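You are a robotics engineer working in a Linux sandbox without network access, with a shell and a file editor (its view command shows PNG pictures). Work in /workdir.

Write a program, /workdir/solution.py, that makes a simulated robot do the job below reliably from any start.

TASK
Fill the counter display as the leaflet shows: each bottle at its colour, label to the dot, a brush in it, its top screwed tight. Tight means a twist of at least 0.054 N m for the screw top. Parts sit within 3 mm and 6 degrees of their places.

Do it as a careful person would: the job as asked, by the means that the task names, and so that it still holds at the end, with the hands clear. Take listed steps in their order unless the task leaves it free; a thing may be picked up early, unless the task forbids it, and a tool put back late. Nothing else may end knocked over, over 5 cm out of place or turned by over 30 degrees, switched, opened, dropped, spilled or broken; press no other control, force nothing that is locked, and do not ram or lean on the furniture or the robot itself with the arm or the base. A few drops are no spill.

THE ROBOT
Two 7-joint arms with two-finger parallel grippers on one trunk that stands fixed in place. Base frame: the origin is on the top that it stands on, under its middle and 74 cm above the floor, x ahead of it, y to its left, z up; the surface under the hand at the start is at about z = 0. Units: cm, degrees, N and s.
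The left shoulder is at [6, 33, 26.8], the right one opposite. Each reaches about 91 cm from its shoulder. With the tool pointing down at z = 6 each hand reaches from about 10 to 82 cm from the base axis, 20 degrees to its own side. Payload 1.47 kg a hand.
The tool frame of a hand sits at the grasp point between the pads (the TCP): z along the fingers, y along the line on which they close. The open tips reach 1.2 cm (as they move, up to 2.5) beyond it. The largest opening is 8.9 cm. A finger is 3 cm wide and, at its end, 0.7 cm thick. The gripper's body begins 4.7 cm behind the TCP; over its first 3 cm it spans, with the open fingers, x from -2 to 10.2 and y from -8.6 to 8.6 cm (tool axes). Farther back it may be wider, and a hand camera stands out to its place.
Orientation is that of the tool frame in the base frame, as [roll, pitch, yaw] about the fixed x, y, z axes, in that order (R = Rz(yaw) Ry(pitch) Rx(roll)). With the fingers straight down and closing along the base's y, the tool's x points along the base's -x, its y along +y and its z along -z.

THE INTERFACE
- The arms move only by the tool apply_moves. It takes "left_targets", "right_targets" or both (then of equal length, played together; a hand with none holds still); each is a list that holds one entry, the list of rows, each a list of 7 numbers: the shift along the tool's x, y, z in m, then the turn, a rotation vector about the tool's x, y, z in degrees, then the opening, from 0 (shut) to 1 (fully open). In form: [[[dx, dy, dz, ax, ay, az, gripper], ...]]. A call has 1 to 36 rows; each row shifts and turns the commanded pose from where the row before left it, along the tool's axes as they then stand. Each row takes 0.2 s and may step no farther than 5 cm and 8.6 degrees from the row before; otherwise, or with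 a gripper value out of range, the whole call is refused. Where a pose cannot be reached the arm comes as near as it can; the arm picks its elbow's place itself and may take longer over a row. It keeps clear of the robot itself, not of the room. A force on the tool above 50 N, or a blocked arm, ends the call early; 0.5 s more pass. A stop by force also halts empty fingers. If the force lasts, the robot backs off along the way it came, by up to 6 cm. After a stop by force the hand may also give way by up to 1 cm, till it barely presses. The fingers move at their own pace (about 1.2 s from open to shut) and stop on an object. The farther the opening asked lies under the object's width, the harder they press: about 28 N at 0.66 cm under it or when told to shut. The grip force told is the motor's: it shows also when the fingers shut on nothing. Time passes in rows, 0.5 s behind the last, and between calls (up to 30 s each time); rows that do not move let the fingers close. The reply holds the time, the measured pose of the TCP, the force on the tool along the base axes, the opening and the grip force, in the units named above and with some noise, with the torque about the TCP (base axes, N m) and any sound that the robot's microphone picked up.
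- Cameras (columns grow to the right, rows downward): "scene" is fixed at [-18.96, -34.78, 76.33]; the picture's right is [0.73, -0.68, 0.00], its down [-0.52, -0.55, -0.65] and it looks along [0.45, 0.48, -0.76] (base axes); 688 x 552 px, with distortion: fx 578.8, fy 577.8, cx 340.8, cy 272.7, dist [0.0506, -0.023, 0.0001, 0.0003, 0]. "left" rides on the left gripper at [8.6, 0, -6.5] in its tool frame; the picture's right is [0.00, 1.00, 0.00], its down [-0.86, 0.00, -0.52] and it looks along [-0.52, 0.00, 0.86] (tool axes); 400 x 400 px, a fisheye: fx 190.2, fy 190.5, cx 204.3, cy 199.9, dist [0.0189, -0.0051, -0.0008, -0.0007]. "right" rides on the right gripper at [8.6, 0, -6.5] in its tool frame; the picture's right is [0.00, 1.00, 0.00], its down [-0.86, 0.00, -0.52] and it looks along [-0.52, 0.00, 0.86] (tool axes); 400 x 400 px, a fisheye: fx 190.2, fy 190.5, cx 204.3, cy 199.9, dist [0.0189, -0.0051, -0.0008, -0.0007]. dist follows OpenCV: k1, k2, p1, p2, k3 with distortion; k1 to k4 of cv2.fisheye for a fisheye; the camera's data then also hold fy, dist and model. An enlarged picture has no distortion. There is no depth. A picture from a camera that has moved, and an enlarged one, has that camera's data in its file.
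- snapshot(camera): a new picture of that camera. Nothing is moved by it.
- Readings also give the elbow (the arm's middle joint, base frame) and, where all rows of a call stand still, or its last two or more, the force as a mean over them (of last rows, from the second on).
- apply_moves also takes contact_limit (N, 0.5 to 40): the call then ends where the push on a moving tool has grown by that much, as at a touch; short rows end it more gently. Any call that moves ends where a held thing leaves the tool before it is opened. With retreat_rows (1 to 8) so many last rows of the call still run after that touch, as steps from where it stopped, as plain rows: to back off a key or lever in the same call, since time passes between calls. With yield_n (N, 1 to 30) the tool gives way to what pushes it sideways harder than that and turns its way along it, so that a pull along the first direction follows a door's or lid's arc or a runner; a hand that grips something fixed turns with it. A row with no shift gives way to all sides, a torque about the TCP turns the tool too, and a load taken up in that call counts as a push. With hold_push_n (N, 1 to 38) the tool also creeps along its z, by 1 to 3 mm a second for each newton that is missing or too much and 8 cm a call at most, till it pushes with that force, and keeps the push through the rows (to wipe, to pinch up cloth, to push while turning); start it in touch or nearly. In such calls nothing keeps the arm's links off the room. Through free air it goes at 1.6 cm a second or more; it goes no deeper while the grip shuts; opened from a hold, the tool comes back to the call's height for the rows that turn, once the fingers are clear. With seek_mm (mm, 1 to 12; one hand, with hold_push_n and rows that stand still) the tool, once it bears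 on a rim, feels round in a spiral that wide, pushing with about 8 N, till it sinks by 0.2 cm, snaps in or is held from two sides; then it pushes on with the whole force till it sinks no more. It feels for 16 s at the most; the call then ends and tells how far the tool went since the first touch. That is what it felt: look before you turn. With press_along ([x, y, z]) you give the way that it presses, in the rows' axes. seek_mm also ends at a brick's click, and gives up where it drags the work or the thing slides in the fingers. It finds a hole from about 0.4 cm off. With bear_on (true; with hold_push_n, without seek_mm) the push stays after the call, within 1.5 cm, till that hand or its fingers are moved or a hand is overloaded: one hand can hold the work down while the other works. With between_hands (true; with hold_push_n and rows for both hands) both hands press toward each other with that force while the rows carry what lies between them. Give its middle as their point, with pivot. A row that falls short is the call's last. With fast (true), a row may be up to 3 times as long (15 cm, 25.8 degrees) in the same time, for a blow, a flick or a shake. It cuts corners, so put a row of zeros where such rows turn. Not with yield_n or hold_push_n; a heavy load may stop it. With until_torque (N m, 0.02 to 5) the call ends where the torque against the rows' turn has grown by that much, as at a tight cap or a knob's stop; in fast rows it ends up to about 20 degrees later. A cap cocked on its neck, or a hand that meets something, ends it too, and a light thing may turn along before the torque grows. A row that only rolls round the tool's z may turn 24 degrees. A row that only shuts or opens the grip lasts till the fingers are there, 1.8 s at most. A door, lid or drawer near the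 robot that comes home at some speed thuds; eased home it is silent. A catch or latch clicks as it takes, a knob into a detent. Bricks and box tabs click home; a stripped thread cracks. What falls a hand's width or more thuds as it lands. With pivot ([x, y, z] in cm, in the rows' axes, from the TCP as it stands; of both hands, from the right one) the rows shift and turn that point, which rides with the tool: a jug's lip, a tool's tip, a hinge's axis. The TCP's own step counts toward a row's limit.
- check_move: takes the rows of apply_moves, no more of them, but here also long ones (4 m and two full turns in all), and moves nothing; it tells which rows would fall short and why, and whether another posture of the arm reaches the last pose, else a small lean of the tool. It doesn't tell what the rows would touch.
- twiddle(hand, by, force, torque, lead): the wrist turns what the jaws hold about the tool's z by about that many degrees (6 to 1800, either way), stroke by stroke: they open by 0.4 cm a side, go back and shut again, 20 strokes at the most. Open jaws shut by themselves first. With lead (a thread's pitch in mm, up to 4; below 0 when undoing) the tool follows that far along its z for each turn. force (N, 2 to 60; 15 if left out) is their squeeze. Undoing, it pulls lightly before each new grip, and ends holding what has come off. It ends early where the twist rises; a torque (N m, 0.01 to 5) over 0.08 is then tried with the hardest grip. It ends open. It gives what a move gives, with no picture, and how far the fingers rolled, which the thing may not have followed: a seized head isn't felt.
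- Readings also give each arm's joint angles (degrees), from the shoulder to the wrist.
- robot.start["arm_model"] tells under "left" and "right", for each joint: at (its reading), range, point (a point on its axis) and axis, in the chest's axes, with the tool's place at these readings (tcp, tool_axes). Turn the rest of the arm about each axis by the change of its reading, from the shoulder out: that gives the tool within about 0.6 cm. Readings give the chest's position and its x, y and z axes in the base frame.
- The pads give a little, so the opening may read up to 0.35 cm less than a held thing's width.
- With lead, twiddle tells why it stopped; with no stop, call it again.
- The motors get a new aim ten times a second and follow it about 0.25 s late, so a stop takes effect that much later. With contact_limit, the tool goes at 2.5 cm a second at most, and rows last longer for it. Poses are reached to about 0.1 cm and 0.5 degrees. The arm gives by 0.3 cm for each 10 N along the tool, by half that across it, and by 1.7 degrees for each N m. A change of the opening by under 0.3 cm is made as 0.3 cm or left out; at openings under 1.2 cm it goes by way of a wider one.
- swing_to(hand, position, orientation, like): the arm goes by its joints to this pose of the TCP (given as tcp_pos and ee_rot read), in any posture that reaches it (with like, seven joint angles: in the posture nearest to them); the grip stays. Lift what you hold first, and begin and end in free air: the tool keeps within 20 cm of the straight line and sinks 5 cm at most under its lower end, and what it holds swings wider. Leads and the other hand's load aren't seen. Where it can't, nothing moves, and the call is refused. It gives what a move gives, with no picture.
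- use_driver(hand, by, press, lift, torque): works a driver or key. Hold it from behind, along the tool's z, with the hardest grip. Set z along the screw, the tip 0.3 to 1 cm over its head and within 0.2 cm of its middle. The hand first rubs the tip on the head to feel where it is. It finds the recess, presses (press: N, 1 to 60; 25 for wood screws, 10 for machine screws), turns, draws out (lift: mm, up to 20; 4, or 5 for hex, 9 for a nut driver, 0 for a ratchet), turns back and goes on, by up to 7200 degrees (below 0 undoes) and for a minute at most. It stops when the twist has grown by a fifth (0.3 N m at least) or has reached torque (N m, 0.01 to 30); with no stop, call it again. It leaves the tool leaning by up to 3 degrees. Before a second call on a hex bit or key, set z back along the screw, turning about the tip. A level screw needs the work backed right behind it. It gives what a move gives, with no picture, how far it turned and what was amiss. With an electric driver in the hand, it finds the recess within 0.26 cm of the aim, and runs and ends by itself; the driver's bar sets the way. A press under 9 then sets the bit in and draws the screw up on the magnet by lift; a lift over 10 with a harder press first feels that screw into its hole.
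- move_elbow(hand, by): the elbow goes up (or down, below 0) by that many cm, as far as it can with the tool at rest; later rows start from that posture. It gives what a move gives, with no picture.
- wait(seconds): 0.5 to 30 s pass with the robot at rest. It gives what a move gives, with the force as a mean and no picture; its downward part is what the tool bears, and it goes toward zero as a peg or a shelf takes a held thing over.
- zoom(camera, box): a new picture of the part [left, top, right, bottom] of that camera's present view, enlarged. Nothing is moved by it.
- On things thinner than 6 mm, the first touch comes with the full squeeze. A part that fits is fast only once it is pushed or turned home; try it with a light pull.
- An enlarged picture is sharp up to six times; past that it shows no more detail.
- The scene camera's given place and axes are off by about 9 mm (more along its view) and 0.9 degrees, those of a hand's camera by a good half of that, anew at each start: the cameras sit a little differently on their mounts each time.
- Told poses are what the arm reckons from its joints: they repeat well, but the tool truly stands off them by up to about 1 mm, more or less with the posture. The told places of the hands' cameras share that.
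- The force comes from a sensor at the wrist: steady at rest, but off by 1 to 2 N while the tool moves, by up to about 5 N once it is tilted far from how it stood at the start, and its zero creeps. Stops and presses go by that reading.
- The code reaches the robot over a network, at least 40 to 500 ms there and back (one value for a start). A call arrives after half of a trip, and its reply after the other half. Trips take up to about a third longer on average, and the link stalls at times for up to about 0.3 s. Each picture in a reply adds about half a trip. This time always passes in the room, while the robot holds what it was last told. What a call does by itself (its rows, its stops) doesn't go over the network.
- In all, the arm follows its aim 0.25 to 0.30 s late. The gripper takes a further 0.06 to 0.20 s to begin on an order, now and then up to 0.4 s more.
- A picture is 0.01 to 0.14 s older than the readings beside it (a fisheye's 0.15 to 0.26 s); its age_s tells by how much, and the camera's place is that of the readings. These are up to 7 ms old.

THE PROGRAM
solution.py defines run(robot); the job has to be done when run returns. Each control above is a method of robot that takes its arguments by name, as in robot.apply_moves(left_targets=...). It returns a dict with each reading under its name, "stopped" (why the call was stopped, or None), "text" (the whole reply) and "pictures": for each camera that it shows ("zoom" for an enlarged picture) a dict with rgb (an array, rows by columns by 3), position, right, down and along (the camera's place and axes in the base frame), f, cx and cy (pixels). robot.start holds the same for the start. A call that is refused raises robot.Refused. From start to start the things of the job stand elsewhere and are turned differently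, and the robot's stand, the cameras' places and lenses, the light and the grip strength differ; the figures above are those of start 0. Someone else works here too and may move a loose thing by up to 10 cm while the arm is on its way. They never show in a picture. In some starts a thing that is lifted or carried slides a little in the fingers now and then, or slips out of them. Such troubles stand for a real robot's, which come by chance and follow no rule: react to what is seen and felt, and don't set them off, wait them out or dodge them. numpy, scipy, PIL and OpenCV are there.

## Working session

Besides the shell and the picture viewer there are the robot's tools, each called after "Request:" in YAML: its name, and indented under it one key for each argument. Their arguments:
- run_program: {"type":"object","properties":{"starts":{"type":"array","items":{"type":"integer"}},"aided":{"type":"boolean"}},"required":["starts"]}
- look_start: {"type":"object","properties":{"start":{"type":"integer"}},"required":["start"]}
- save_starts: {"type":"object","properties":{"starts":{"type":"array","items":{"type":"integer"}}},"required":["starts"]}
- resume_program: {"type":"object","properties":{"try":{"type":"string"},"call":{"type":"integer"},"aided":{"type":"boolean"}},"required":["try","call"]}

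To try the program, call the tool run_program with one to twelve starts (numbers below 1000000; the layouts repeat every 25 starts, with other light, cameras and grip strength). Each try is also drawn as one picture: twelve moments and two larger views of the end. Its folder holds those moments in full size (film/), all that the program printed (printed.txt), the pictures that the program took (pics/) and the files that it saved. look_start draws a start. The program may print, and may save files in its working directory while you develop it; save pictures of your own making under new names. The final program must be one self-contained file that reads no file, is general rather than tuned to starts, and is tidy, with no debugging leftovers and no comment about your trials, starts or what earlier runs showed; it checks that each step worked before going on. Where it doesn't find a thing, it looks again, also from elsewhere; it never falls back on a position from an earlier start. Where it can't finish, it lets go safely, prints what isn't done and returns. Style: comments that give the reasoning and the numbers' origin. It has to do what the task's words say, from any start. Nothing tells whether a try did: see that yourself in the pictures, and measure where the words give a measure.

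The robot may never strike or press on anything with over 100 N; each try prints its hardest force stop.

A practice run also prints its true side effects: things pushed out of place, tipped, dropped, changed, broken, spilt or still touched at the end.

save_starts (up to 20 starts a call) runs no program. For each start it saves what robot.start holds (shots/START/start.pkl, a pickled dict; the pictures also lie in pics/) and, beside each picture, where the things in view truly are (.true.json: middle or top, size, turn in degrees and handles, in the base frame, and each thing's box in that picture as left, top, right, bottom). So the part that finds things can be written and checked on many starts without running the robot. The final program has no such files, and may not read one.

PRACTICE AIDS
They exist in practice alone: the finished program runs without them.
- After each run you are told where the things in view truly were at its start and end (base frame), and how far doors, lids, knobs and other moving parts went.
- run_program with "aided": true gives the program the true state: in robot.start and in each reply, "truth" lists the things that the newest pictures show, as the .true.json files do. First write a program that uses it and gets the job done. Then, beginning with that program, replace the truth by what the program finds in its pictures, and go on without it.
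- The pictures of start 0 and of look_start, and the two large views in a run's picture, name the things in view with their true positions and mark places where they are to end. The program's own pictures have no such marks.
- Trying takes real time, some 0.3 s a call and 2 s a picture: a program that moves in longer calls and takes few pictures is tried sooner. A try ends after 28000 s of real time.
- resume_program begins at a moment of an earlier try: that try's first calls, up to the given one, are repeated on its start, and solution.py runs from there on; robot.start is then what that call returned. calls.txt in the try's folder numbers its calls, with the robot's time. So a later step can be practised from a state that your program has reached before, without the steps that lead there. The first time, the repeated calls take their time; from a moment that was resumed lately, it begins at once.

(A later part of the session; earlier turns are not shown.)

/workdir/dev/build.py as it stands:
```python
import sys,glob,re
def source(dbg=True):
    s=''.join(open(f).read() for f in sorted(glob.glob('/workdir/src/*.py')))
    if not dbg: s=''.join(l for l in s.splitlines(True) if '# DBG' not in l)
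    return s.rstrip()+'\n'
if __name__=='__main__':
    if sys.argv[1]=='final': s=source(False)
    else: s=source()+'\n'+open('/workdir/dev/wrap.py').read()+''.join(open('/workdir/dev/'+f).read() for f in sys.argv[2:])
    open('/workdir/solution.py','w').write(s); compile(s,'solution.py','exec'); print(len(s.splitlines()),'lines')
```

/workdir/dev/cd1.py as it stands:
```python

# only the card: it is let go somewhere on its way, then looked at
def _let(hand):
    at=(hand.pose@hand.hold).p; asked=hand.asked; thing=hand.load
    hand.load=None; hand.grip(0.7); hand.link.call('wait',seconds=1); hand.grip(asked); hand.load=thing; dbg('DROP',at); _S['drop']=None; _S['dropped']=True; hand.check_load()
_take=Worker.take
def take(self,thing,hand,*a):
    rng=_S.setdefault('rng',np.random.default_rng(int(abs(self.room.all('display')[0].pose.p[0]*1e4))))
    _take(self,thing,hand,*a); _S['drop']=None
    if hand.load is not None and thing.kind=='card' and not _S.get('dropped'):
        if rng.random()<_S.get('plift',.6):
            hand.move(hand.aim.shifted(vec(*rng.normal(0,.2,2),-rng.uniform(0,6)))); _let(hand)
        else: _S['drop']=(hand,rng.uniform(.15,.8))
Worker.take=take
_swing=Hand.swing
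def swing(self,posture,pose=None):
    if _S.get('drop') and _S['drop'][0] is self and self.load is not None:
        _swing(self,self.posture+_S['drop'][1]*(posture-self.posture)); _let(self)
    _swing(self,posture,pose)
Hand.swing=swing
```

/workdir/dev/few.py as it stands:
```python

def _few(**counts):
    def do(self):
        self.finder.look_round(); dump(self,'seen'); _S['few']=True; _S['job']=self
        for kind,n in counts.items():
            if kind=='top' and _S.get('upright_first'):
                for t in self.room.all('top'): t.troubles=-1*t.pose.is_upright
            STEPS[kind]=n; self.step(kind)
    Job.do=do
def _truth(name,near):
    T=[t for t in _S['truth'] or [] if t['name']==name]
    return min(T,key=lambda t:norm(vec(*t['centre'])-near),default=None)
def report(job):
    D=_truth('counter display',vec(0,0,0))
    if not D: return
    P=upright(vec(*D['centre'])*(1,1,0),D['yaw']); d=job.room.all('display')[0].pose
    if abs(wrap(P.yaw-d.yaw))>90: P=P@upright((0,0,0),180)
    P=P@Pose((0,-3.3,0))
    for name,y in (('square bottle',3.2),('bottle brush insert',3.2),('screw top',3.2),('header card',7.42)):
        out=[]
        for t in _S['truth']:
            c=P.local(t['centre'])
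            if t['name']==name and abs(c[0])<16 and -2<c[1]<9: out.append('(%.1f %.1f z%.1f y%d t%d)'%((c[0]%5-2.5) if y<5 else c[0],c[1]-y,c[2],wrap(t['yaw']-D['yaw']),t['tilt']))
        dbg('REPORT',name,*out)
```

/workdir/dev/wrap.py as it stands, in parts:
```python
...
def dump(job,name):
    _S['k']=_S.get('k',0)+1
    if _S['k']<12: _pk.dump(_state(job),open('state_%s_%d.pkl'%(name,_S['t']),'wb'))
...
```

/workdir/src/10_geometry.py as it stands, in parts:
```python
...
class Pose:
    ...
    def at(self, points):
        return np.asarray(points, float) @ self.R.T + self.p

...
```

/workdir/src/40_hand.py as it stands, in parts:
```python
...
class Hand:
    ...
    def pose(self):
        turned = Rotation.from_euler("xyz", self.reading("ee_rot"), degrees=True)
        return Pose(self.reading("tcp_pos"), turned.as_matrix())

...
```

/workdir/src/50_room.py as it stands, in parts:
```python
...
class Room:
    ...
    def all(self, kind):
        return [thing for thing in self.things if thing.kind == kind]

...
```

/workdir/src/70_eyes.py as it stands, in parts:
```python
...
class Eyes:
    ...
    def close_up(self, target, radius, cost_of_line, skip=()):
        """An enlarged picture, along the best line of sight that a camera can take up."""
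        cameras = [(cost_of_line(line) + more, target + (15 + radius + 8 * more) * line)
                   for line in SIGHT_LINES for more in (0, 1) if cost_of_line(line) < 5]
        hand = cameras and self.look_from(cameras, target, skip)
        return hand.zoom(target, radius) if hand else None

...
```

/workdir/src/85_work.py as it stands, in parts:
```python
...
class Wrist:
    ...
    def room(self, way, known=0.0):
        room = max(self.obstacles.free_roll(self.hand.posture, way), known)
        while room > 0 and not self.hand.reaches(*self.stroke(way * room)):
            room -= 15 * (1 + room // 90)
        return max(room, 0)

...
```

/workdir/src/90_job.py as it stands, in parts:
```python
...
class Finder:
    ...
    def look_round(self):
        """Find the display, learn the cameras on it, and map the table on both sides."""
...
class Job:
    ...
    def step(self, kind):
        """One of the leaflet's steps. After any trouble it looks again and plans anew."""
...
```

Request:
run_program:
  starts: [0,1,2,3,5,6]
  aided: true

```text
start 0: the program ran to its end; ended at 216 s after 168 calls; force stops 0; side effects: none; picture: runs/050_start0/film.png
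truly, at the start (base frame, cm): counter display middle [27.2, 20.8, 1.1], turned -135.0 degrees; square bottle middle [25.1, 67.2, 2.5], turned -108.0 degrees; bottle brush insert middle [19.5, -2.2, 3.4], turned -57.0 degrees; square bottle middle [0.6, -14.2, 2.5], turned -24.0 degrees; bottle brush insert middle [21.4, -5.2, 3.4], turned -57.0 degrees; square bottle middle [38.0, 52.0, 2.5], turned -110.0 degrees; bottle brush insert middle [23.3, -8.1, 3.4], turned -57.0 degrees; square bottle middle [11.8, 56.5, 2.5], turned -119.0 degrees; bottle brush insert middle [22.9, -0.1, 3.4], turned -57.0 degrees; square bottle middle [43.8, 57.1, 2.5], turned 94.0 degrees; bottle brush insert middle [24.8, -3.0, 3.4], turned -57.0 degrees; square bottle middle [17.6, -14.8, 2.5], turned -111.0 degrees; bottle brush insert middle [26.6, -6.0, 3.4], turned -57.0 degrees; header card middle [37.8, -7.2, 6.1], turned -87.0 degrees; screw top middle [13.1, 43.3, 1.7], turned -76.0 degrees; screw top middle [21.1, 50.8, 1.0], turned 136.0 degrees
truly, at the end (base frame, cm): counter display middle [27.2, 20.8, 1.1], turned -135.0 degrees; square bottle middle [25.1, 67.2, 2.5], turned -108.0 degrees; bottle brush insert middle [19.5, -2.2, 3.4], turned -57.0 degrees; square bottle middle [0.6, -14.2, 2.5], turned -24.0 degrees; bottle brush insert middle [21.4, -5.2, 3.4], turned -57.0 degrees; square bottle middle [38.0, 52.0, 2.5], turned -110.0 degrees; bottle brush insert middle [23.3, -8.1, 3.4], turned -57.0 degrees; square bottle middle [11.8, 56.5, 2.5], turned -119.0 degrees; bottle brush insert middle [22.9, -0.1, 3.4], turned -57.0 degrees; square bottle middle [43.8, 57.1, 2.5], turned 94.0 degrees; bottle brush insert middle [24.8, -3.0, 3.4], turned -57.0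 degrees; square bottle middle [17.6, -14.8, 2.5], turned -111.0 degrees; bottle brush insert middle [26.6, -6.0, 3.4], turned -57.0 degrees; header card middle [37.8, -7.2, 6.1], turned -87.0 degrees; screw top middle [13.1, 43.3, 1.7], turned -76.0 degrees; screw top middle [21.1, 50.8, 1.0], turned 136.0 degrees
Not done: 6 x bottle, 6 x brush, 6 x top, 1 x card, as a card can't be found or brought to its place.

start 1: the program ran to its end; ended at 324 s after 251 calls; force stops 0; side effects: none; picture: runs/050_start1/film.png
truly, at the start (base frame, cm): counter display middle [21.3, -11.2, 1.1], turned -87.0 degrees; square bottle middle [19.6, 35.4, 2.5], turned 161.0 degrees; bottle brush insert middle [22.4, -32.7, 3.4], turned -112.0 degrees; square bottle middle [6.2, -50.0, 2.5], turned -22.0 degrees; bottle brush insert middle [21.0, -35.9, 3.4], turned -112.0 degrees; square bottle middle [42.2, 22.1, 2.5], turned -44.0 degrees; square bottle middle [32.2, 10.1, 2.5], turned -79.0 degrees; bottle brush insert middle [26.1, -34.2, 3.4], turned -112.0 degrees; square bottle middle [24.3, 26.1, 2.5], turned 70.0 degrees; bottle brush insert middle [24.7, -37.4, 3.4], turned -112.0 degrees; square bottle middle [13.8, -47.9, 2.5], turned -60.0 degrees; header card middle [34.8, -30.8, 6.1], turned -87.0 degrees; screw top middle [6.4, 6.4, 1.0], turned 139.0 degrees; screw top middle [12.1, 17.4, 1.0], turned 133.0 degrees; screw top middle [18.9, 12.2, 1.0], turned 81.0 degrees; screw top middle [34.1, 18.4, 1.7], turned -70.0 degrees
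truly, at the end (base frame, cm): counter display middle [21.3, -11.2, 1.1], turned -87.0 degrees; square bottle middle [19.6, 35.4, 2.5], turned 161.0 degrees; bottle brush insert middle [22.4, -32.7, 3.4], turned -112.0 degrees; bottle brush insert middle [21.0, -35.9, 3.4], turned -112.0 degrees; square bottle middle [42.2, 22.1, 2.5], turned -44.0 degrees; bottle brush insert middle [19.7, -39.1, 3.4], turned -112.0 degrees; square bottle middle [32.2, 10.1, 2.5], turned -79.0 degrees; bottle brush insert middle [26.1, -34.2, 3.4], turned -112.0 degrees; square bottle middle [24.3, 26.1, 2.5], turned 70.0 degrees; bottle brush insert middle [24.7, -37.4, 3.4], turned -112.0 degrees; bottle brush insert middle [23.4, -40.7, 3.4], turned -112.0 degrees; header card middle [34.8, -30.8, 6.1], turned -87.0 degrees; screw top middle [6.4, 6.4, 1.0], turned 139.0 degrees; screw top middle [12.1, 17.4, 1.0], turned 133.0 degrees; screw top middle [18.9, 12.2, 1.0], turned 81.0 degrees; screw top middle [34.1, 18.4, 1.7], turned -70.0 degrees
Not done: 6 x bottle, 6 x brush, 6 x top, 1 x card, as a card can't be found or brought to its place.

start 2: the program ran to its end; ended at 231 s after 185 calls; force stops 0; side effects: none; picture: runs/050_start2/film.png
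truly, at the start (base frame, cm): counter display middle [24.6, -21.0, 1.1], turned -89.0 degrees; square bottle middle [15.9, 20.7, 2.5], turned 162.0 degrees; bottle brush insert middle [14.4, -43.1, 3.4], turned -76.0 degrees; square bottle middle [7.1, -52.6, 2.5], turned -124.0 degrees; bottle brush insert middle [15.2, -46.5, 3.4], turned -76.0 degrees; square bottle middle [26.2, 15.1, 2.5], turned -7.0 degrees; bottle brush insert middle [16.0, -49.9, 3.4], turned -76.0 degrees; square bottle middle [11.6, 2.9, 2.5], turned -1.0 degrees; bottle brush insert middle [18.2, -42.1, 3.4], turned -76.0 degrees; square bottle middle [38.6, 12.0, 2.5], turned -97.0 degrees; bottle brush insert middle [19.1, -45.5, 3.4], turned -76.0 degrees; square bottle middle [27.5, -63.3, 2.5], turned -164.0 degrees; bottle brush insert middle [19.9, -48.9, 3.4], turned -76.0 degrees; header card middle [37.1, -44.3, 6.1], turned -86.0 degrees; screw top middle [19.5, 6.4, 1.0], turned 143.0 degrees; screw top middle [29.0, -0.7, 1.0], turned -50.0 degrees
truly, at the end (base frame, cm): counter display middle [24.6, -21.0, 1.1], turned -89.0 degrees; square bottle middle [15.9, 20.7, 2.5], turned 162.0 degrees; bottle brush insert middle [14.4, -43.1, 3.4], turned -76.0 degrees; square bottle middle [7.1, -52.6, 2.5], turned -124.0 degrees; bottle brush insert middle [15.2, -46.5, 3.4], turned -76.0 degrees; square bottle middle [26.2, 15.1, 2.5], turned -7.0 degrees; bottle brush insert middle [16.0, -49.9, 3.4], turned -76.0 degrees; square bottle middle [11.6, 2.9, 2.5], turned -1.0 degrees; bottle brush insert middle [18.2, -42.1, 3.4], turned -76.0 degrees; square bottle middle [38.6, 12.0, 2.5], turned -97.0 degrees; bottle brush insert middle [19.1, -45.5, 3.4], turned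 -76.0 degrees; square bottle middle [27.5, -63.3, 2.5], turned -164.0 degrees; bottle brush insert middle [19.9, -48.9, 3.4], turned -76.0 degrees; header card middle [37.1, -44.3, 6.1], turned -86.0 degrees; screw top middle [5.5, -10.0, 1.0], turned -164.0 degrees; screw top middle [19.5, 6.4, 1.0], turned 143.0 degrees
Not done: 6 x bottle, 6 x brush, 6 x top, 1 x card, as a card can't be found or brought to its place.

start 3: the program ran to its end; ended at 331 s after 197 calls; force stops 0; side effects: none; picture: runs/050_start3/film.png
truly, at the start (base frame, cm): counter display middle [23.5, -21.4, 1.1], turned 91.0 degrees; square bottle middle [6.8, 11.8, 2.5], turned -62.0 degrees; bottle brush insert middle [20.5, -41.5, 3.4], turned -90.0 degrees; square bottle middle [10.8, -45.5, 2.5], turned 82.0 degrees; bottle brush insert middle [20.5, -45.0, 3.4], turned -90.0 degrees; square bottle middle [38.3, -1.0, 2.5], turned 34.0 degrees; bottle brush insert middle [20.5, -48.5, 3.4], turned -90.0 degrees; square bottle middle [13.7, 15.0, 2.5], turned 54.0 degrees; bottle brush insert middle [24.5, -41.5, 3.4], turned -90.0 degrees; square bottle middle [27.5, 20.1, 2.5], turned 130.0 degrees; bottle brush insert middle [24.5, -45.0, 3.4], turned -90.0 degrees; square bottle middle [19.4, -62.5, 2.5], turned 165.0 degrees; bottle brush insert middle [24.5, -48.5, 3.4], turned -90.0 degrees; header card middle [36.0, -43.9, 6.1], turned -83.0 degrees; screw top middle [30.9, 4.0, 1.0], turned -94.0 degrees; screw top middle [10.5, -1.7, 1.7], turned -117.0 degrees
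truly, at the end (base frame, cm): counter display middle [23.5, -21.4, 1.1], turned 91.0 degrees; square bottle middle [6.8, 11.8, 2.5], turned -62.0 degrees; bottle brush insert middle [20.5, -41.5, 3.4], turned -90.0 degrees; square bottle middle [10.8, -45.5, 2.5], turned 82.0 degrees; bottle brush insert middle [20.5, -45.0, 3.4], turned -90.0 degrees; square bottle middle [38.3, -1.0, 2.5], turned 34.0 degrees; bottle brush insert middle [20.5, -48.5, 3.4], turned -90.0 degrees; square bottle middle [13.7, 15.0, 2.5], turned 54.0 degrees; bottle brush insert middle [24.5, -41.5, 3.4], turned -90.0 degrees; square bottle middle [27.5, 20.1, 2.5], turned 130.0 degrees; bottle brush insert middle [24.5, -45.0, 3.4], turned -90.0 degrees; square bottle middle [19.4, -62.5, 2.5], turned 165.0 degrees; bottle brush insert middle [24.5, -48.5, 3.4], turned -90.0 degrees; header card middle [36.0, -43.9, 6.1], turned -83.0 degrees; screw top middle [30.9, 4.0, 1.0], turned -94.0 degrees; screw top middle [10.5, -1.7, 1.7], turned -117.0 degrees
Not done: 6 x bottle, 6 x brush, 6 x top, 1 x card, as a card can't be found or brought to its place.

start 5: the program ran to its end; ended at 216 s after 167 calls; force stops 0; side effects: none; picture: runs/050_start5/film.png
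truly, at the start (base frame, cm): counter display middle [16.5, 16.2, 1.1], turned 19.0 degrees; bottle brush insert middle [16.4, -7.6, 3.4], turned -96.0 degrees; square bottle middle [-5.0, -9.9, 2.5], turned 55.0 degrees; bottle brush insert middle [16.0, -11.1, 3.4], turned -96.0 degrees; square bottle middle [21.1, 48.4, 2.5], turned 55.0 degrees; bottle brush insert middle [15.7, -14.6, 3.4], turned -96.0 degrees; bottle brush insert middle [20.4, -8.0, 3.4], turned -96.0 degrees; square bottle middle [27.0, 56.4, 2.5], turned -173.0 degrees; bottle brush insert middle [20.0, -11.5, 3.4], turned -96.0 degrees; square bottle middle [16.2, -28.7, 2.5], turned -150.0 degrees; bottle brush insert middle [19.6, -15.0, 3.4], turned -96.0 degrees; header card middle [30.5, -11.5, 6.1], turned -71.0 degrees; screw top middle [18.1, 39.5, 1.7], turned -109.0 degrees; screw top middle [24.9, 32.4, 1.0], turned 74.0 degrees; screw top middle [26.2, 48.6, 1.0], turned -65.0 degrees; screw top middle [17.2, 31.0, 1.0], turned 46.0 degrees
truly, at the end (base frame, cm): counter display middle [16.5, 16.2, 1.1], turned 19.0 degrees; square bottle middle [4.3, 49.5, 2.5], turned 76.0 degrees; bottle brush insert middle [16.4, -7.6, 3.4], turned -96.0 degrees; square bottle middle [-5.0, -9.9, 2.5], turned 55.0 degrees; bottle brush insert middle [16.0, -11.1, 3.4], turned -96.0 degrees; square bottle middle [21.1, 48.4, 2.5], turned 55.0 degrees; bottle brush insert middle [15.7, -14.6, 3.4], turned -96.0 degrees; bottle brush insert middle [20.4, -8.0, 3.4], turned -96.0 degrees; square bottle middle [27.0, 56.4, 2.5], turned -173.0 degrees; bottle brush insert middle [20.0, -11.5, 3.4], turned -96.0 degrees; square bottle middle [16.2, -28.7, 2.5], turned -150.0 degrees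; bottle brush insert middle [19.6, -15.0, 3.4], turned -96.0 degrees; header card middle [30.5, -11.5, 6.1], turned -71.0 degrees; screw top middle [18.1, 39.5, 1.7], turned -109.0 degrees; screw top middle [24.9, 32.4, 1.0], turned 74.0 degrees; screw top middle [26.2, 48.6, 1.0], turned -65.0 degrees
Not done: 6 x bottle, 6 x brush, 6 x top, 1 x card, as a card can't be found or brought to its place.

start 6: the program ran to its end; ended at 279 s after 184 calls; force stops 0; side effects: none; picture: runs/050_start6/film.png
truly, at the start (base frame, cm): counter display middle [15.8, -8.5, 1.1], turned -90.0 degrees; square bottle middle [36.6, 23.6, 2.5], turned 53.0 degrees; bottle brush insert middle [20.8, -28.9, 3.4], turned -95.0 degrees; square bottle middle [14.2, -44.9, 2.5], turned 100.0 degrees; bottle brush insert middle [20.5, -32.4, 3.4], turned -95.0 degrees; square bottle middle [29.6, 16.1, 2.5], turned -104.0 degrees; bottle brush insert middle [20.2, -35.9, 3.4], turned -95.0 degrees; square bottle middle [13.2, 25.0, 2.5], turned -138.0 degrees; bottle brush insert middle [24.8, -29.3, 3.4], turned -95.0 degrees; square bottle middle [29.0, 29.4, 2.5], turned 63.0 degrees; bottle brush insert middle [24.5, -32.8, 3.4], turned -95.0 degrees; square bottle middle [31.6, -42.4, 2.5], turned -114.0 degrees; bottle brush insert middle [24.2, -36.3, 3.4], turned -95.0 degrees; header card middle [35.0, -26.1, 6.1], turned -84.0 degrees; screw top middle [9.4, 13.0, 1.0], turned -80.0 degrees; screw top middle [6.1, 6.3, 1.7], turned -122.0 degrees
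truly, at the end (base frame, cm): counter display middle [15.8, -8.5, 1.1], turned -90.0 degrees; square bottle middle [36.6, 23.6, 2.5], turned 53.0 degrees; bottle brush insert middle [20.8, -28.9, 3.4], turned -95.0 degrees; square bottle middle [14.2, -44.9, 2.5], turned 100.0 degrees; bottle brush insert middle [20.5, -32.4, 3.4], turned -95.0 degrees; square bottle middle [29.6, 16.1, 2.5], turned -104.0 degrees; bottle brush insert middle [20.2, -35.9, 3.4], turned -95.0 degrees; square bottle middle [13.2, 25.0, 2.5], turned -138.0 degrees; bottle brush insert middle [24.8, -29.3, 3.4], turned -95.0 degrees; square bottle middle [29.0, 29.4, 2.5], turned 63.0 degrees; bottle brush insert middle [24.5, -32.8, 3.4], turned -95.0 degrees; square bottle middle [31.6, -42.4, 2.5], turned -114.0 degrees; bottle brush insert middle [24.2, -36.3, 3.4], turned -95.0 degrees; header card middle [35.0, -26.1, 6.1], turned -84.0 degrees; screw top middle [9.4, 13.0, 1.0], turned -80.0 degrees; screw top middle [6.1, 6.3, 1.7], turned -122.0 degrees
Not done: 6 x bottle, 6 x brush, 6 x top, 1 x card, as a card can't be found or brought to its place.
```

```bash
cd /workdir; for s in 0 2; do grep -v "found\|mount\|spots" runs/050_start$s/trace.txt | cut -c1-200 | head -30; echo; done
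```

```text
129 block rack 0.94 [22.98 -3.92  0.  ] -56.0
129 block rest 0.91 [38.16 -7.22  0.  ] -88.0
135 recognise [ 17.7  -14.81   0.  ] [0.92 0.66 0.45 0.44 0.45 0.39]
149 recognise [11.76 56.8   0.  ] [0.93 0.68 0.45 0.42 0.39 0.4 ]
154 recognise [38.16 52.18  0.  ] [0.87 0.54 0.47 0.38 0.38 0.42]
159 recognise [26.28 49.54  0.  ] [0.39 0.36 0.29 0.43 0.57 0.92]
164 recognise [41.79 39.64  0.  ] [0.35 0.38 0.47 0.45 0.53 0.93]
169 recognise [29.58 39.64  0.  ] [0.38 0.37 0.47 0.44 0.51 0.95]
172 recognise [21.   50.86  0.  ] [0.38 0.37 0.49 0.46 0.49 0.92]
176 recognise [24.96 67.03  0.  ] [0.85 0.6  0.34 0.49 0.4  0.44]
179 recognise [43.77 57.46  0.  ] [0.83 0.62 0.34 0.47 0.4  0.46]
186 recognise [21.   45.25  0.  ] [0.32 0.24 0.19 0.31 0.96 0.29]
188 recognise [12.75 43.6   0.  ] [0.32 0.25 0.19 0.32 0.96 0.32]
202 recognise [ -0.12 -14.15   0.  ] [0.93 0.66 0.42 0.43 0.36 0.36]
202 GLITCH Traceback (most recent call last):
  File "solution.py", line 3054, in step
    self.bring(thing)
    ~~~~~~~~~~^^^^^^^
  File "solution.py", line 2960, in bring
    k = self.pocket_for(thing)
  File "solution.py", line 2952, in pocket_for
    return free[0]
           ~~~~^^^
IndexError: list index out of range

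202 TROUBLE list index out of range
202 GLITCH Traceback (most recent call last):
  File "solution.py", line 3054, in step
    self.bring(thing)
    ~~~~~~~~~~^^^^^^^

117 block rack 0.88 [ 17.04 -45.83   0.  ] -80.0
117 block rest 0.92 [ 37.5  -44.18   0.  ] -86.0
124 recognise [11.43  3.01  0.  ] [0.92 0.61 0.53 0.42 0.4  0.4 ]
128 recognise [26.61 15.55  0.  ] [0.76 0.59 0.58 0.38 0.39 0.49]
143 recognise [ 27.6  -63.65   0.  ] [0.91 0.64 0.37 0.43 0.4  0.37]
152 recognise [30.24  8.95  0.  ] [0.36 0.36 0.29 0.44 0.52 0.94]
154 recognise [36.84 -5.24  0.  ] [0.36 0.37 0.3  0.44 0.51 0.94]
160 recognise [ 5.82 -9.86  0.  ] [0.35 0.33 0.29 0.45 0.51 0.92]
165 recognise [28.92 -0.62  0.  ] [0.36 0.38 0.48 0.44 0.52 0.94]
168 recognise [36.84  4.    0.  ] [0.36 0.39 0.35 0.45 0.52 0.94]
171 recognise [19.35  6.64  0.  ] [0.34 0.38 0.48 0.44 0.51 0.95]
178 recognise [16.05 20.5   0.  ] [0.85 0.62 0.37 0.53 0.44 0.45]
181 recognise [38.82 11.59  0.  ] [0.86 0.63 0.46 0.45 0.43 0.4 ]
207 recognise [-1.11 37.    0.  ] [0.13 0.15 0.12 0.24 0.25 0.08]
219 recognise [  6.81 -52.76   0.  ] [0.83 0.58 0.41 0.39 0.34 0.32]
219 GLITCH Traceback (most recent call last):
  File "solution.py", line 3054, in step
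    self.bring(thing)
    ~~~~~~~~~~^^^^^^^
  File "solution.py", line 2960, in bring
    k = self.pocket_for(thing)
  File "solution.py", line 2952, in pocket_for
    return free[0]
           ~~~~^^^
IndexError: list index out of range

219 TROUBLE list index out of range
219 GLITCH Traceback (most recent call last):
  File "solution.py", line 3054, in step
    self.bring(thing)
```

```bash
cd /workdir/dev; cat > cd3.py <<'EOF'

def do(self):
    self.finder.look_round(); dump(self,'seen'); self.step('card')
Job.do=do
_wd=Job.withdraw
def wd(self):
    _wd(self)
    d=self.room.all('display')[0]
    self.eyes.close_up(d.pose.at((0,3,5)),17,lambda v: abs(v[2]-.64)*4+3+3*v@d.pose.R[:,1],self.room.things)
    report(self)
Job.withdraw=wd
EOF
python3 build.py dev few.py cd1.py cd3.py
```

```text
3216 lines
```

Request:
run_program:
  starts: [0,1,2,3,5,6]
  aided: true

```text
start 0: the program ran to its end; ended at 605 s after 449 calls; force stops 0; side effects: none; picture: runs/051_start0/film.png
truly, at the start (base frame, cm): counter display middle [27.2, 20.8, 1.1], turned -135.0 degrees; square bottle middle [25.1, 67.2, 2.5], turned -108.0 degrees; bottle brush insert middle [19.5, -2.2, 3.4], turned -57.0 degrees; square bottle middle [0.6, -14.2, 2.5], turned -24.0 degrees; bottle brush insert middle [21.4, -5.2, 3.4], turned -57.0 degrees; square bottle middle [38.0, 52.0, 2.5], turned -110.0 degrees; bottle brush insert middle [23.3, -8.1, 3.4], turned -57.0 degrees; square bottle middle [11.8, 56.5, 2.5], turned -119.0 degrees; bottle brush insert middle [22.9, -0.1, 3.4], turned -57.0 degrees; square bottle middle [43.8, 57.1, 2.5], turned 94.0 degrees; bottle brush insert middle [24.8, -3.0, 3.4], turned -57.0 degrees; square bottle middle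 [17.6, -14.8, 2.5], turned -111.0 degrees; bottle brush insert middle [26.6, -6.0, 3.4], turned -57.0 degrees; header card middle [37.8, -7.2, 6.1], turned -87.0 degrees; screw top middle [13.1, 43.3, 1.7], turned -76.0 degrees; screw top middle [21.1, 50.8, 1.0], turned 136.0 degrees
truly, at the end (base frame, cm): counter display middle [27.2, 20.8, 1.1], turned -135.0 degrees; square bottle middle [25.1, 67.2, 2.5], turned -108.0 degrees; bottle brush insert middle [19.5, -2.2, 3.4], turned -57.0 degrees; square bottle middle [0.6, -14.2, 2.5], turned -24.0 degrees; bottle brush insert middle [21.4, -5.2, 3.4], turned -57.0 degrees; square bottle middle [38.0, 52.0, 2.5], turned -110.0 degrees; bottle brush insert middle [23.3, -8.1, 3.4], turned -57.0 degrees; square bottle middle [11.8, 56.5, 2.5], turned -119.0 degrees; bottle brush insert middle [22.9, -0.1, 3.4], turned -57.0 degrees; square bottle middle [43.8, 57.1, 2.5], turned 94.0 degrees; bottle brush insert middle [24.8, -3.0, 3.4], turned -57.0 degrees; square bottle middle [17.6, -14.8, 2.5], turned -111.0 degrees; bottle brush insert middle [26.6, -6.0, 3.4], turned -57.0 degrees; header card middle [43.1, -6.9, 3.6], turned -87.0 degrees; screw top middle [13.1, 43.3, 1.7], turned -76.0 degrees; screw top middle [21.1, 50.8, 1.0], turned 136.0 degrees
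Not done: 6 x bottle, 6 x brush, 6 x top, 1 x card, as a card can't be found or brought to its place.

start 1: the program ran to its end; ended at 354 s after 272 calls; force stops 0; side effects: none; picture: runs/051_start1/film.png
truly, at the start (base frame, cm): counter display middle [21.3, -11.2, 1.1], turned -87.0 degrees; square bottle middle [19.6, 35.4, 2.5], turned 161.0 degrees; bottle brush insert middle [22.4, -32.7, 3.4], turned -112.0 degrees; square bottle middle [6.2, -50.0, 2.5], turned -22.0 degrees; bottle brush insert middle [21.0, -35.9, 3.4], turned -112.0 degrees; square bottle middle [42.2, 22.1, 2.5], turned -44.0 degrees; square bottle middle [32.2, 10.1, 2.5], turned -79.0 degrees; bottle brush insert middle [26.1, -34.2, 3.4], turned -112.0 degrees; square bottle middle [24.3, 26.1, 2.5], turned 70.0 degrees; bottle brush insert middle [24.7, -37.4, 3.4], turned -112.0 degrees; square bottle middle [13.8, -47.9, 2.5], turned -60.0 degrees; header card middle [34.8, -30.8, 6.1], turned -87.0 degrees; screw top middle [6.4, 6.4, 1.0], turned 139.0 degrees; screw top middle [12.1, 17.4, 1.0], turned 133.0 degrees; screw top middle [18.9, 12.2, 1.0], turned 81.0 degrees; screw top middle [34.1, 18.4, 1.7], turned -70.0 degrees
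truly, at the end (base frame, cm): counter display middle [21.3, -11.2, 1.1], turned -87.0 degrees; square bottle middle [19.6, 35.4, 2.5], turned 161.0 degrees; bottle brush insert middle [22.4, -32.7, 3.4], turned -112.0 degrees; bottle brush insert middle [21.0, -35.9, 3.4], turned -112.0 degrees; square bottle middle [42.2, 22.1, 2.5], turned -44.0 degrees; bottle brush insert middle [19.7, -39.1, 3.4], turned -112.0 degrees; square bottle middle [32.2, 10.1, 2.5], turned -79.0 degrees; bottle brush insert middle [26.1, -34.2, 3.4], turned -112.0 degrees; square bottle middle [24.3, 26.1, 2.5], turned 70.0 degrees; bottle brush insert middle [24.7, -37.4, 3.4], turned -112.0 degrees; bottle brush insert middle [23.4, -40.7, 3.4], turned -112.0 degrees; header card middle [25.5, -11.1, 6.3], turned -87.0 degrees; screw top middle [6.4, 6.4, 1.0], turned 139.0 degrees; screw top middle [12.1, 17.4, 1.0], turned 133.0 degrees; screw top middle [18.9, 12.2, 1.0], turned 81.0 degrees; screw top middle [34.1, 18.4, 1.7], turned -70.0 degrees
The display is filled.

start 2: the program ran to its end; ended at 455 s after 337 calls; force stops 0; side effects: none; picture: runs/051_start2/film.png
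truly, at the start (base frame, cm): counter display middle [24.6, -21.0, 1.1], turned -89.0 degrees; square bottle middle [15.9, 20.7, 2.5], turned 162.0 degrees; bottle brush insert middle [14.4, -43.1, 3.4], turned -76.0 degrees; square bottle middle [7.1, -52.6, 2.5], turned -124.0 degrees; bottle brush insert middle [15.2, -46.5, 3.4], turned -76.0 degrees; square bottle middle [26.2, 15.1, 2.5], turned -7.0 degrees; bottle brush insert middle [16.0, -49.9, 3.4], turned -76.0 degrees; square bottle middle [11.6, 2.9, 2.5], turned -1.0 degrees; bottle brush insert middle [18.2, -42.1, 3.4], turned -76.0 degrees; square bottle middle [38.6, 12.0, 2.5], turned -97.0 degrees; bottle brush insert middle [19.1, -45.5, 3.4], turned -76.0 degrees; square bottle middle [27.5, -63.3, 2.5], turned -164.0 degrees; bottle brush insert middle [19.9, -48.9, 3.4], turned -76.0 degrees; header card middle [37.1, -44.3, 6.1], turned -86.0 degrees; screw top middle [19.5, 6.4, 1.0], turned 143.0 degrees; screw top middle [29.0, -0.7, 1.0], turned -50.0 degrees
truly, at the end (base frame, cm): counter display middle [24.6, -21.0, 1.1], turned -89.0 degrees; square bottle middle [15.9, 20.7, 2.5], turned 162.0 degrees; bottle brush insert middle [14.4, -43.1, 3.4], turned -76.0 degrees; square bottle middle [7.1, -52.6, 2.5], turned -124.0 degrees; bottle brush insert middle [15.2, -46.5, 3.4], turned -76.0 degrees; square bottle middle [26.2, 15.1, 2.5], turned -7.0 degrees; bottle brush insert middle [16.0, -49.9, 3.4], turned -76.0 degrees; square bottle middle [11.6, 2.9, 2.5], turned -1.0 degrees; bottle brush insert middle [18.2, -42.1, 3.4], turned -76.0 degrees; square bottle middle [38.6, 12.0, 2.5], turned -97.0 degrees; bottle brush insert middle [19.1, -45.5, 3.4], turned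 -76.0 degrees; square bottle middle [27.5, -63.3, 2.5], turned -164.0 degrees; bottle brush insert middle [19.9, -48.9, 3.4], turned -76.0 degrees; header card middle [28.7, -21.0, 6.3], turned -89.0 degrees; screw top middle [5.5, -10.0, 1.0], turned -164.0 degrees; screw top middle [19.5, 6.4, 1.0], turned 143.0 degrees
The display is filled.

start 3: the program ran to its end; ended at 746 s after 458 calls; force stops 0; side effects: none; picture: runs/051_start3/film.png
truly, at the start (base frame, cm): counter display middle [23.5, -21.4, 1.1], turned 91.0 degrees; square bottle middle [6.8, 11.8, 2.5], turned -62.0 degrees; bottle brush insert middle [20.5, -41.5, 3.4], turned -90.0 degrees; square bottle middle [10.8, -45.5, 2.5], turned 82.0 degrees; bottle brush insert middle [20.5, -45.0, 3.4], turned -90.0 degrees; square bottle middle [38.3, -1.0, 2.5], turned 34.0 degrees; bottle brush insert middle [20.5, -48.5, 3.4], turned -90.0 degrees; square bottle middle [13.7, 15.0, 2.5], turned 54.0 degrees; bottle brush insert middle [24.5, -41.5, 3.4], turned -90.0 degrees; square bottle middle [27.5, 20.1, 2.5], turned 130.0 degrees; bottle brush insert middle [24.5, -45.0, 3.4], turned -90.0 degrees; square bottle middle [19.4, -62.5, 2.5], turned 165.0 degrees; bottle brush insert middle [24.5, -48.5, 3.4], turned -90.0 degrees; header card middle [36.0, -43.9, 6.1], turned -83.0 degrees; screw top middle [30.9, 4.0, 1.0], turned -94.0 degrees; screw top middle [10.5, -1.7, 1.7], turned -117.0 degrees
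truly, at the end (base frame, cm): counter display middle [23.5, -21.4, 1.1], turned 91.0 degrees; square bottle middle [6.8, 11.8, 2.5], turned -62.0 degrees; bottle brush insert middle [20.5, -41.5, 3.4], turned -90.0 degrees; square bottle middle [10.8, -45.5, 2.5], turned 82.0 degrees; bottle brush insert middle [20.5, -45.0, 3.4], turned -90.0 degrees; square bottle middle [38.3, -1.0, 2.5], turned 34.0 degrees; bottle brush insert middle [20.5, -48.5, 3.4], turned -90.0 degrees; square bottle middle [13.7, 15.0, 2.5], turned 54.0 degrees; bottle brush insert middle [24.5, -41.5, 3.4], turned -90.0 degrees; square bottle middle [27.5, 20.1, 2.5], turned 130.0 degrees; bottle brush insert middle [24.5, -45.0, 3.4], turned -90.0 degrees; square bottle middle [19.4, -62.5, 2.5], turned 165.0 degrees; bottle brush insert middle [24.5, -48.5, 3.4], turned -90.0 degrees; header card middle [38.1, -27.1, 0.1], turned -23.0 degrees; screw top middle [30.9, 4.0, 1.0], turned -94.0 degrees; screw top middle [10.5, -1.7, 1.7], turned -117.0 degrees
Not done: 6 x bottle, 6 x brush, 6 x top, 1 x card, as a card can't be found or brought to its place.

start 5: the program ran to its end; ended at 379 s after 272 calls; force stops 0; side effects: none; picture: runs/051_start5/film.png
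truly, at the start (base frame, cm): counter display middle [16.5, 16.2, 1.1], turned 19.0 degrees; bottle brush insert middle [16.4, -7.6, 3.4], turned -96.0 degrees; square bottle middle [-5.0, -9.9, 2.5], turned 55.0 degrees; bottle brush insert middle [16.0, -11.1, 3.4], turned -96.0 degrees; square bottle middle [21.1, 48.4, 2.5], turned 55.0 degrees; bottle brush insert middle [15.7, -14.6, 3.4], turned -96.0 degrees; bottle brush insert middle [20.4, -8.0, 3.4], turned -96.0 degrees; square bottle middle [27.0, 56.4, 2.5], turned -173.0 degrees; bottle brush insert middle [20.0, -11.5, 3.4], turned -96.0 degrees; square bottle middle [16.2, -28.7, 2.5], turned -150.0 degrees; bottle brush insert middle [19.6, -15.0, 3.4], turned -96.0 degrees; header card middle [30.5, -11.5, 6.1], turned -71.0 degrees; screw top middle [18.1, 39.5, 1.7], turned -109.0 degrees; screw top middle [24.9, 32.4, 1.0], turned 74.0 degrees; screw top middle [26.2, 48.6, 1.0], turned -65.0 degrees; screw top middle [17.2, 31.0, 1.0], turned 46.0 degrees
truly, at the end (base frame, cm): counter display middle [16.6, 16.2, 1.1], turned 19.0 degrees; square bottle middle [4.3, 49.5, 2.5], turned 76.0 degrees; bottle brush insert middle [16.4, -7.6, 3.4], turned -96.0 degrees; square bottle middle [-5.0, -9.9, 2.5], turned 55.0 degrees; bottle brush insert middle [16.0, -11.1, 3.4], turned -96.0 degrees; square bottle middle [21.1, 48.4, 2.5], turned 55.0 degrees; bottle brush insert middle [15.7, -14.6, 3.4], turned -96.0 degrees; bottle brush insert middle [20.4, -8.0, 3.4], turned -96.0 degrees; square bottle middle [27.0, 56.4, 2.5], turned -173.0 degrees; bottle brush insert middle [20.0, -11.5, 3.4], turned -96.0 degrees; square bottle middle [16.2, -28.7, 2.5], turned -150.0 degrees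; bottle brush insert middle [19.6, -15.0, 3.4], turned -96.0 degrees; header card middle [15.3, 20.2, 6.3], turned 19.0 degrees; screw top middle [18.1, 39.5, 1.7], turned -109.0 degrees; screw top middle [24.9, 32.4, 1.0], turned 74.0 degrees; screw top middle [26.2, 48.6, 1.0], turned -65.0 degrees
The display is filled.

start 6: the program ran to its end; ended at 1209 s after 665 calls; force stops 0; side effects: none; picture: runs/051_start6/film.png
truly, at the start (base frame, cm): counter display middle [15.8, -8.5, 1.1], turned -90.0 degrees; square bottle middle [36.6, 23.6, 2.5], turned 53.0 degrees; bottle brush insert middle [20.8, -28.9, 3.4], turned -95.0 degrees; square bottle middle [14.2, -44.9, 2.5], turned 100.0 degrees; bottle brush insert middle [20.5, -32.4, 3.4], turned -95.0 degrees; square bottle middle [29.6, 16.1, 2.5], turned -104.0 degrees; bottle brush insert middle [20.2, -35.9, 3.4], turned -95.0 degrees; square bottle middle [13.2, 25.0, 2.5], turned -138.0 degrees; bottle brush insert middle [24.8, -29.3, 3.4], turned -95.0 degrees; square bottle middle [29.0, 29.4, 2.5], turned 63.0 degrees; bottle brush insert middle [24.5, -32.8, 3.4], turned -95.0 degrees; square bottle middle [31.6, -42.4, 2.5], turned -114.0 degrees; bottle brush insert middle [24.2, -36.3, 3.4], turned -95.0 degrees; header card middle [35.0, -26.1, 6.1], turned -84.0 degrees; screw top middle [9.4, 13.0, 1.0], turned -80.0 degrees; screw top middle [6.1, 6.3, 1.7], turned -122.0 degrees
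truly, at the end (base frame, cm): counter display middle [15.8, -8.5, 1.1], turned -90.0 degrees; square bottle middle [36.6, 23.6, 2.5], turned 53.0 degrees; bottle brush insert middle [20.8, -28.9, 3.4], turned -95.0 degrees; square bottle middle [14.2, -44.9, 2.5], turned 100.0 degrees; bottle brush insert middle [20.5, -32.4, 3.4], turned -95.0 degrees; square bottle middle [29.6, 16.1, 2.5], turned -104.0 degrees; bottle brush insert middle [20.2, -35.9, 3.4], turned -95.0 degrees; square bottle middle [13.2, 25.0, 2.5], turned -138.0 degrees; bottle brush insert middle [24.8, -29.3, 3.4], turned -95.0 degrees; square bottle middle [29.0, 29.4, 2.5], turned 63.0 degrees; bottle brush insert middle [24.5, -32.8, 3.4], turned -95.0 degrees; square bottle middle [31.6, -42.4, 2.5], turned -114.0 degrees; bottle brush insert middle [24.2, -36.3, 3.4], turned -95.0 degrees; header card middle [41.8, -29.8, 0.1], turned -88.0 degrees; screw top middle [9.4, 13.0, 1.0], turned -80.0 degrees; screw top middle [6.1, 6.3, 1.7], turned -122.0 degrees
Not done: 6 x bottle, 6 x brush, 6 x top, 1 x card, as a card can't be found or brought to its place.
```

```bash
cd /workdir; for s in 0 1 2 3 5 6; do echo "== $s"; grep -E "DROP|SCOOP|DRAG|drag|scooped|  up|  truth|HAND OVER|card fit|TROUBLE|GLITCH|REPORT header|Error|gripped|PUT|TAKE" runs/051_start$s/trace.txt | cut -c1-170 | awk '!s[$2$3$4$5$6]++' | head -16; done
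```

```text
== 0
219 TAKE card 0 [38.16 -7.22  6.1 ] left lean 0.03 [ 51.  11.   0. 111.  -0.  58. 143.]
235 gripped card left 0.16 [-0.    0.01  0.04]
242 DROP [38.07 -7.14  5.21]
242 TROUBLE a card isn't where it was
269 card fit 0.99 [43.12 -6.88  3.75] 0.32 (array([-0.02, -0.02, -0.15]), -87.0, 71)
298 card fit 0.99 [43.11 -6.88  3.71] 0.32 (array([-0.01, -0.02, -0.11]), -87.0, 71)
328 card fit 0.99 [43.12 -6.87  3.68] 0.32 (array([-0.02, -0.03, -0.08]), -87.0, 71)
356 card fit 0.99 [43.13 -6.88  3.71] 0.32 (array([-0.03, -0.02, -0.11]), -87.0, 71)
415 card fit 0.99 [43.13 -6.87  3.71] 0.32 (array([-0.03, -0.03, -0.11]), -87.0, 71)
473 card fit 0.99 [43.12 -6.86  3.67] 0.32 (array([-0.02, -0.04, -0.07]), -87.0, 71)
504 card fit 0.99 [43.13 -6.86  3.7 ] 0.32 (array([-0.03, -0.04, -0.1 ]), -87.0, 71)
532 card fit 0.99 [43.15 -6.87  3.67] 0.32 (array([-0.05, -0.03, -0.07]), -87.0, 71)
593 card fit 0.99 [43.14 -6.86  3.64] 0.32 (array([-0.04, -0.04, -0.04]), -87.0, 71)
605 REPORT header card
== 1
198 TAKE card 0 [ 35.19 -30.65   6.1 ] right lean 0.03 [  5. -33.   0. 155.   0.  58.  93.]
210 gripped card right 0.16 [ 0.01 -0.01  0.06]
212 PUT home 2.3 [ 25.46 -11.04   0.8 ] [ 48. -35.   0. 151.   0.  65. 136.]
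217 DROP [ 34.3  -25.95  10.81]
217 TROUBLE a card isn't where it was
239 card fit 1.0 [ 38.5  -25.83   1.61] -0.27 (array([ 0.1 ,  0.03, -0.11]), -88.0, 105)
239 SCOOP left [ 73.  27.   2. 108. -47.  48.  20.] 3.14 [-6.6   0.   -0.25] pitch 57.51 steeper 42.0
259 scooped 1.68 [ 0.09 -0.31 -0.3 ] [-0.5  0.2  6.4] [ 0.12 -0.56  0.06]
264   up 0.16 [-0.3 -0.1 -0.2]
264   truth (array([ 0.09, -0.03, -0.11]), -88.0, 147)
264 HAND OVER [ -43.  -44.   46.  168.  108.  115. -132.] [30.    5.75 29.4 ] [   1.  -41.  -11.  164.   80.   92. -123.]
284 gripped card right 0.16 [0.01 0.05 0.01]
354 REPORT header card (0.1 0.1 z6.3 y0 t0)
== 2
202 TAKE card 0 [ 37.5  -44.18   6.1 ] right lean 0.03 [-20. -23.   0. 148.   0.  56.  66.]
214 gripped card right 0.15 [ 0.01 -0.03  0.07]
221 DROP [ 37.34 -44.34   8.21]
221 TROUBLE a card isn't where it was
244 card fit 1.0 [ 31.57 -45.17   1.21] -0.2 (array([ 0.03,  0.07, -0.01]), -86.0, 102)
244 DRAG right [-34. -39.  -0. 173.  -0.  47. 140.] [ 25.26 -45.93   3.13] [ 30.82 -45.29   3.13] -1.0
256 drag from [-0.02  0.01 -0.44] [ 0.3 -0.1  0.4]
265 drag to [0.08 0.   0.06] [-2.5  0.3  3.4]
293 card fit 1.0 [ 35.66 -44.69   1.88] -0.31 (array([ 0.04, -0.01, -0.08]), -85.0, 108)
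293 SCOOP right [-52.   4.  44. 133.  -7.  62.  82.] 4.23 [-4.4   0.   -0.25] pitch 72.11 steeper 54.0
307 scooped 0.0 [ 0.09  0.   -0.  ] [ 0.   0.4 -0.2] [-0.07  0.03  0.01]
334 card fit 1.0 [ 33.76 -45.08   1.61] -0.25 (array([ 0.04, -0.02, -0.01]), -82.0, 105)
334 DRAG right [-32. -33.  -0. 169.  -0.  44. 136.] [ 27.61 -46.47   3.26] [ 30.94 -45.78   3.26] -1.0
347 drag from [ 0.05  0.01 -0.5 ] [-0.1  0.1  0.5]
352 drag to [-0.02  0.   -0.27] [-3.2  0.1  4.4]
382 card fit 1.0 [ 36.36 -44.42   1.93] 0.01 (array([ 0.04,  0.02, -0.03]), -80.0, 90)
== 3
296 TAKE card 0 [ 36.18 -43.85   6.1 ] right lean 0.03 [-20. -26.  -0. 150.  -0.  57.  64.]
316 gripped card right 0.17 [-0.05  0.07  0.02]
318 PUT home 2.3 [ 19.24 -21.43   0.8 ] [ 78. -75. -25. 163. -24.  90. -20.]
326 DROP [ 31.66 -31.56  13.05]
326 TROUBLE a card isn't where it was
355 card fit 0.98 [ 38.17 -27.11   0.14] 0.0 (array([-0.07,  0.01, -0.04]), -23.0, 90)
388 card fit 0.98 [ 38.18 -27.11   0.11] 0.0 (array([-0.08,  0.01, -0.01]), -23.0, 90)
422 card fit 0.98 [ 38.19 -27.11   0.11] 0.0 (array([-0.09,  0.01, -0.01]), -23.0, 90)
456 card fit 0.98 [ 38.16 -27.11   0.18] 0.0 (array([-0.06,  0.01, -0.08]), -23.0, 90)
627 card fit 0.98 [ 38.14 -27.12   0.19] -0.0 (array([-0.04,  0.02, -0.09]), -23.0, 90)
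745 REPORT header card
== 5
205 TAKE card 0 [ 30.57 -11.51   6.1 ] right lean 0.03 [ 27. -26.  14. 149.   7.  57. 105.]
229 gripped card right 0.16 [-0.04  0.    0.06]
231 PUT home 2.3 [15.17 20.03  0.8 ] [ 80.  14.   0. 102.  -0.  64.  61.]
241 DROP [21.7  13.06 12.35]
241 TROUBLE a card isn't where it was
267 card fit 1.0 [21.28  6.76  1.52] -0.15 (array([ 0.02,  0.14, -0.12]), -3.0, 99)
267 SCOOP right [  74.   43.  -10.   77.   -0.   88. -113.] 2.51 [ 6.6   0.   -1.15] pitch 62.21 steeper 54.0
282 scooped 1.56 [-0.01 -0.05 -0.27] [ 0.1 -0.4  4.8] [-0.49  0.   -0.04]
288   up 0.16 [ 0.1 -0.3  0. ]
288   truth (array([ 0.01,  0.12, -0.05]), -3.0, 152)
288 HAND OVER [-26. -27.  26. 152.  97.  99. 143.] [36.6  -6.65 36.  ] [  1. -41. -11. 164.  80.  92. -33.]
308 gripped card left 0.16 [ 0.02  0.04 -0.02]
379 REPORT header card (0.1 0.1 z6.3 y0 t0)
== 6
253 TAKE card 0 [ 35.19 -26.03   6.1 ] right lean 0.03 [ 13. -31.   0. 153.   0.  58.  97.]
274 gripped card right 0.17 [-0.03 -0.01 -0.01]
282 DROP [ 35.38 -25.9    5.27]
282 TROUBLE a card isn't where it was
310 card fit 1.0 [ 41.35 -25.27   1.22] -0.2 (array([ 0.05, -0.03, -0.02]), -83.0, 101)
310 DRAG left [ 67.  46.  -3.  78. -47.  52. 100.] [ 45.74 -24.85   3.56] [ 39.98 -25.49   3.56] -0.77
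334 drag from [-0.01 -0.03 -0.54] [ 0.3 -0.1  1.1]
344 drag to [ 0.07 -0.05 -0.57] [1.9 0.6 2.9]
385 card fit 0.71 [ 43.07 -29.59   0.72] -0.14 (array([-0.07, -0.01, -0.62]), -86.0, 90)
385 DRAG left [ 69.  55.  -8.  64. -40.  50.  89.] [ 47.56 -29.68   3.39] [ 40.56 -29.65   3.39] -0.77
411 drag from [-0.01 -0.01 -0.39] [0.7 0.  0.9]
422 drag to [ 0.09 -0.01 -0.38] [1.8 0.4 3. ]
460 card fit 0.71 [ 42.89 -29.59   0.71] -0.14 (array([-0.09, -0.01, -0.61]), -86.0, 90)
487 drag from [-0.02  0.03 -0.39] [0.3 0.1 0.5]
498 drag to [ 0.08  0.02 -0.39] [1.5 0.6 2.7]
537 card fit 0.71 [ 42.74 -29.64   0.72] -0.14 (array([-0.14,  0.04, -0.62]), -87.0, 90)
```

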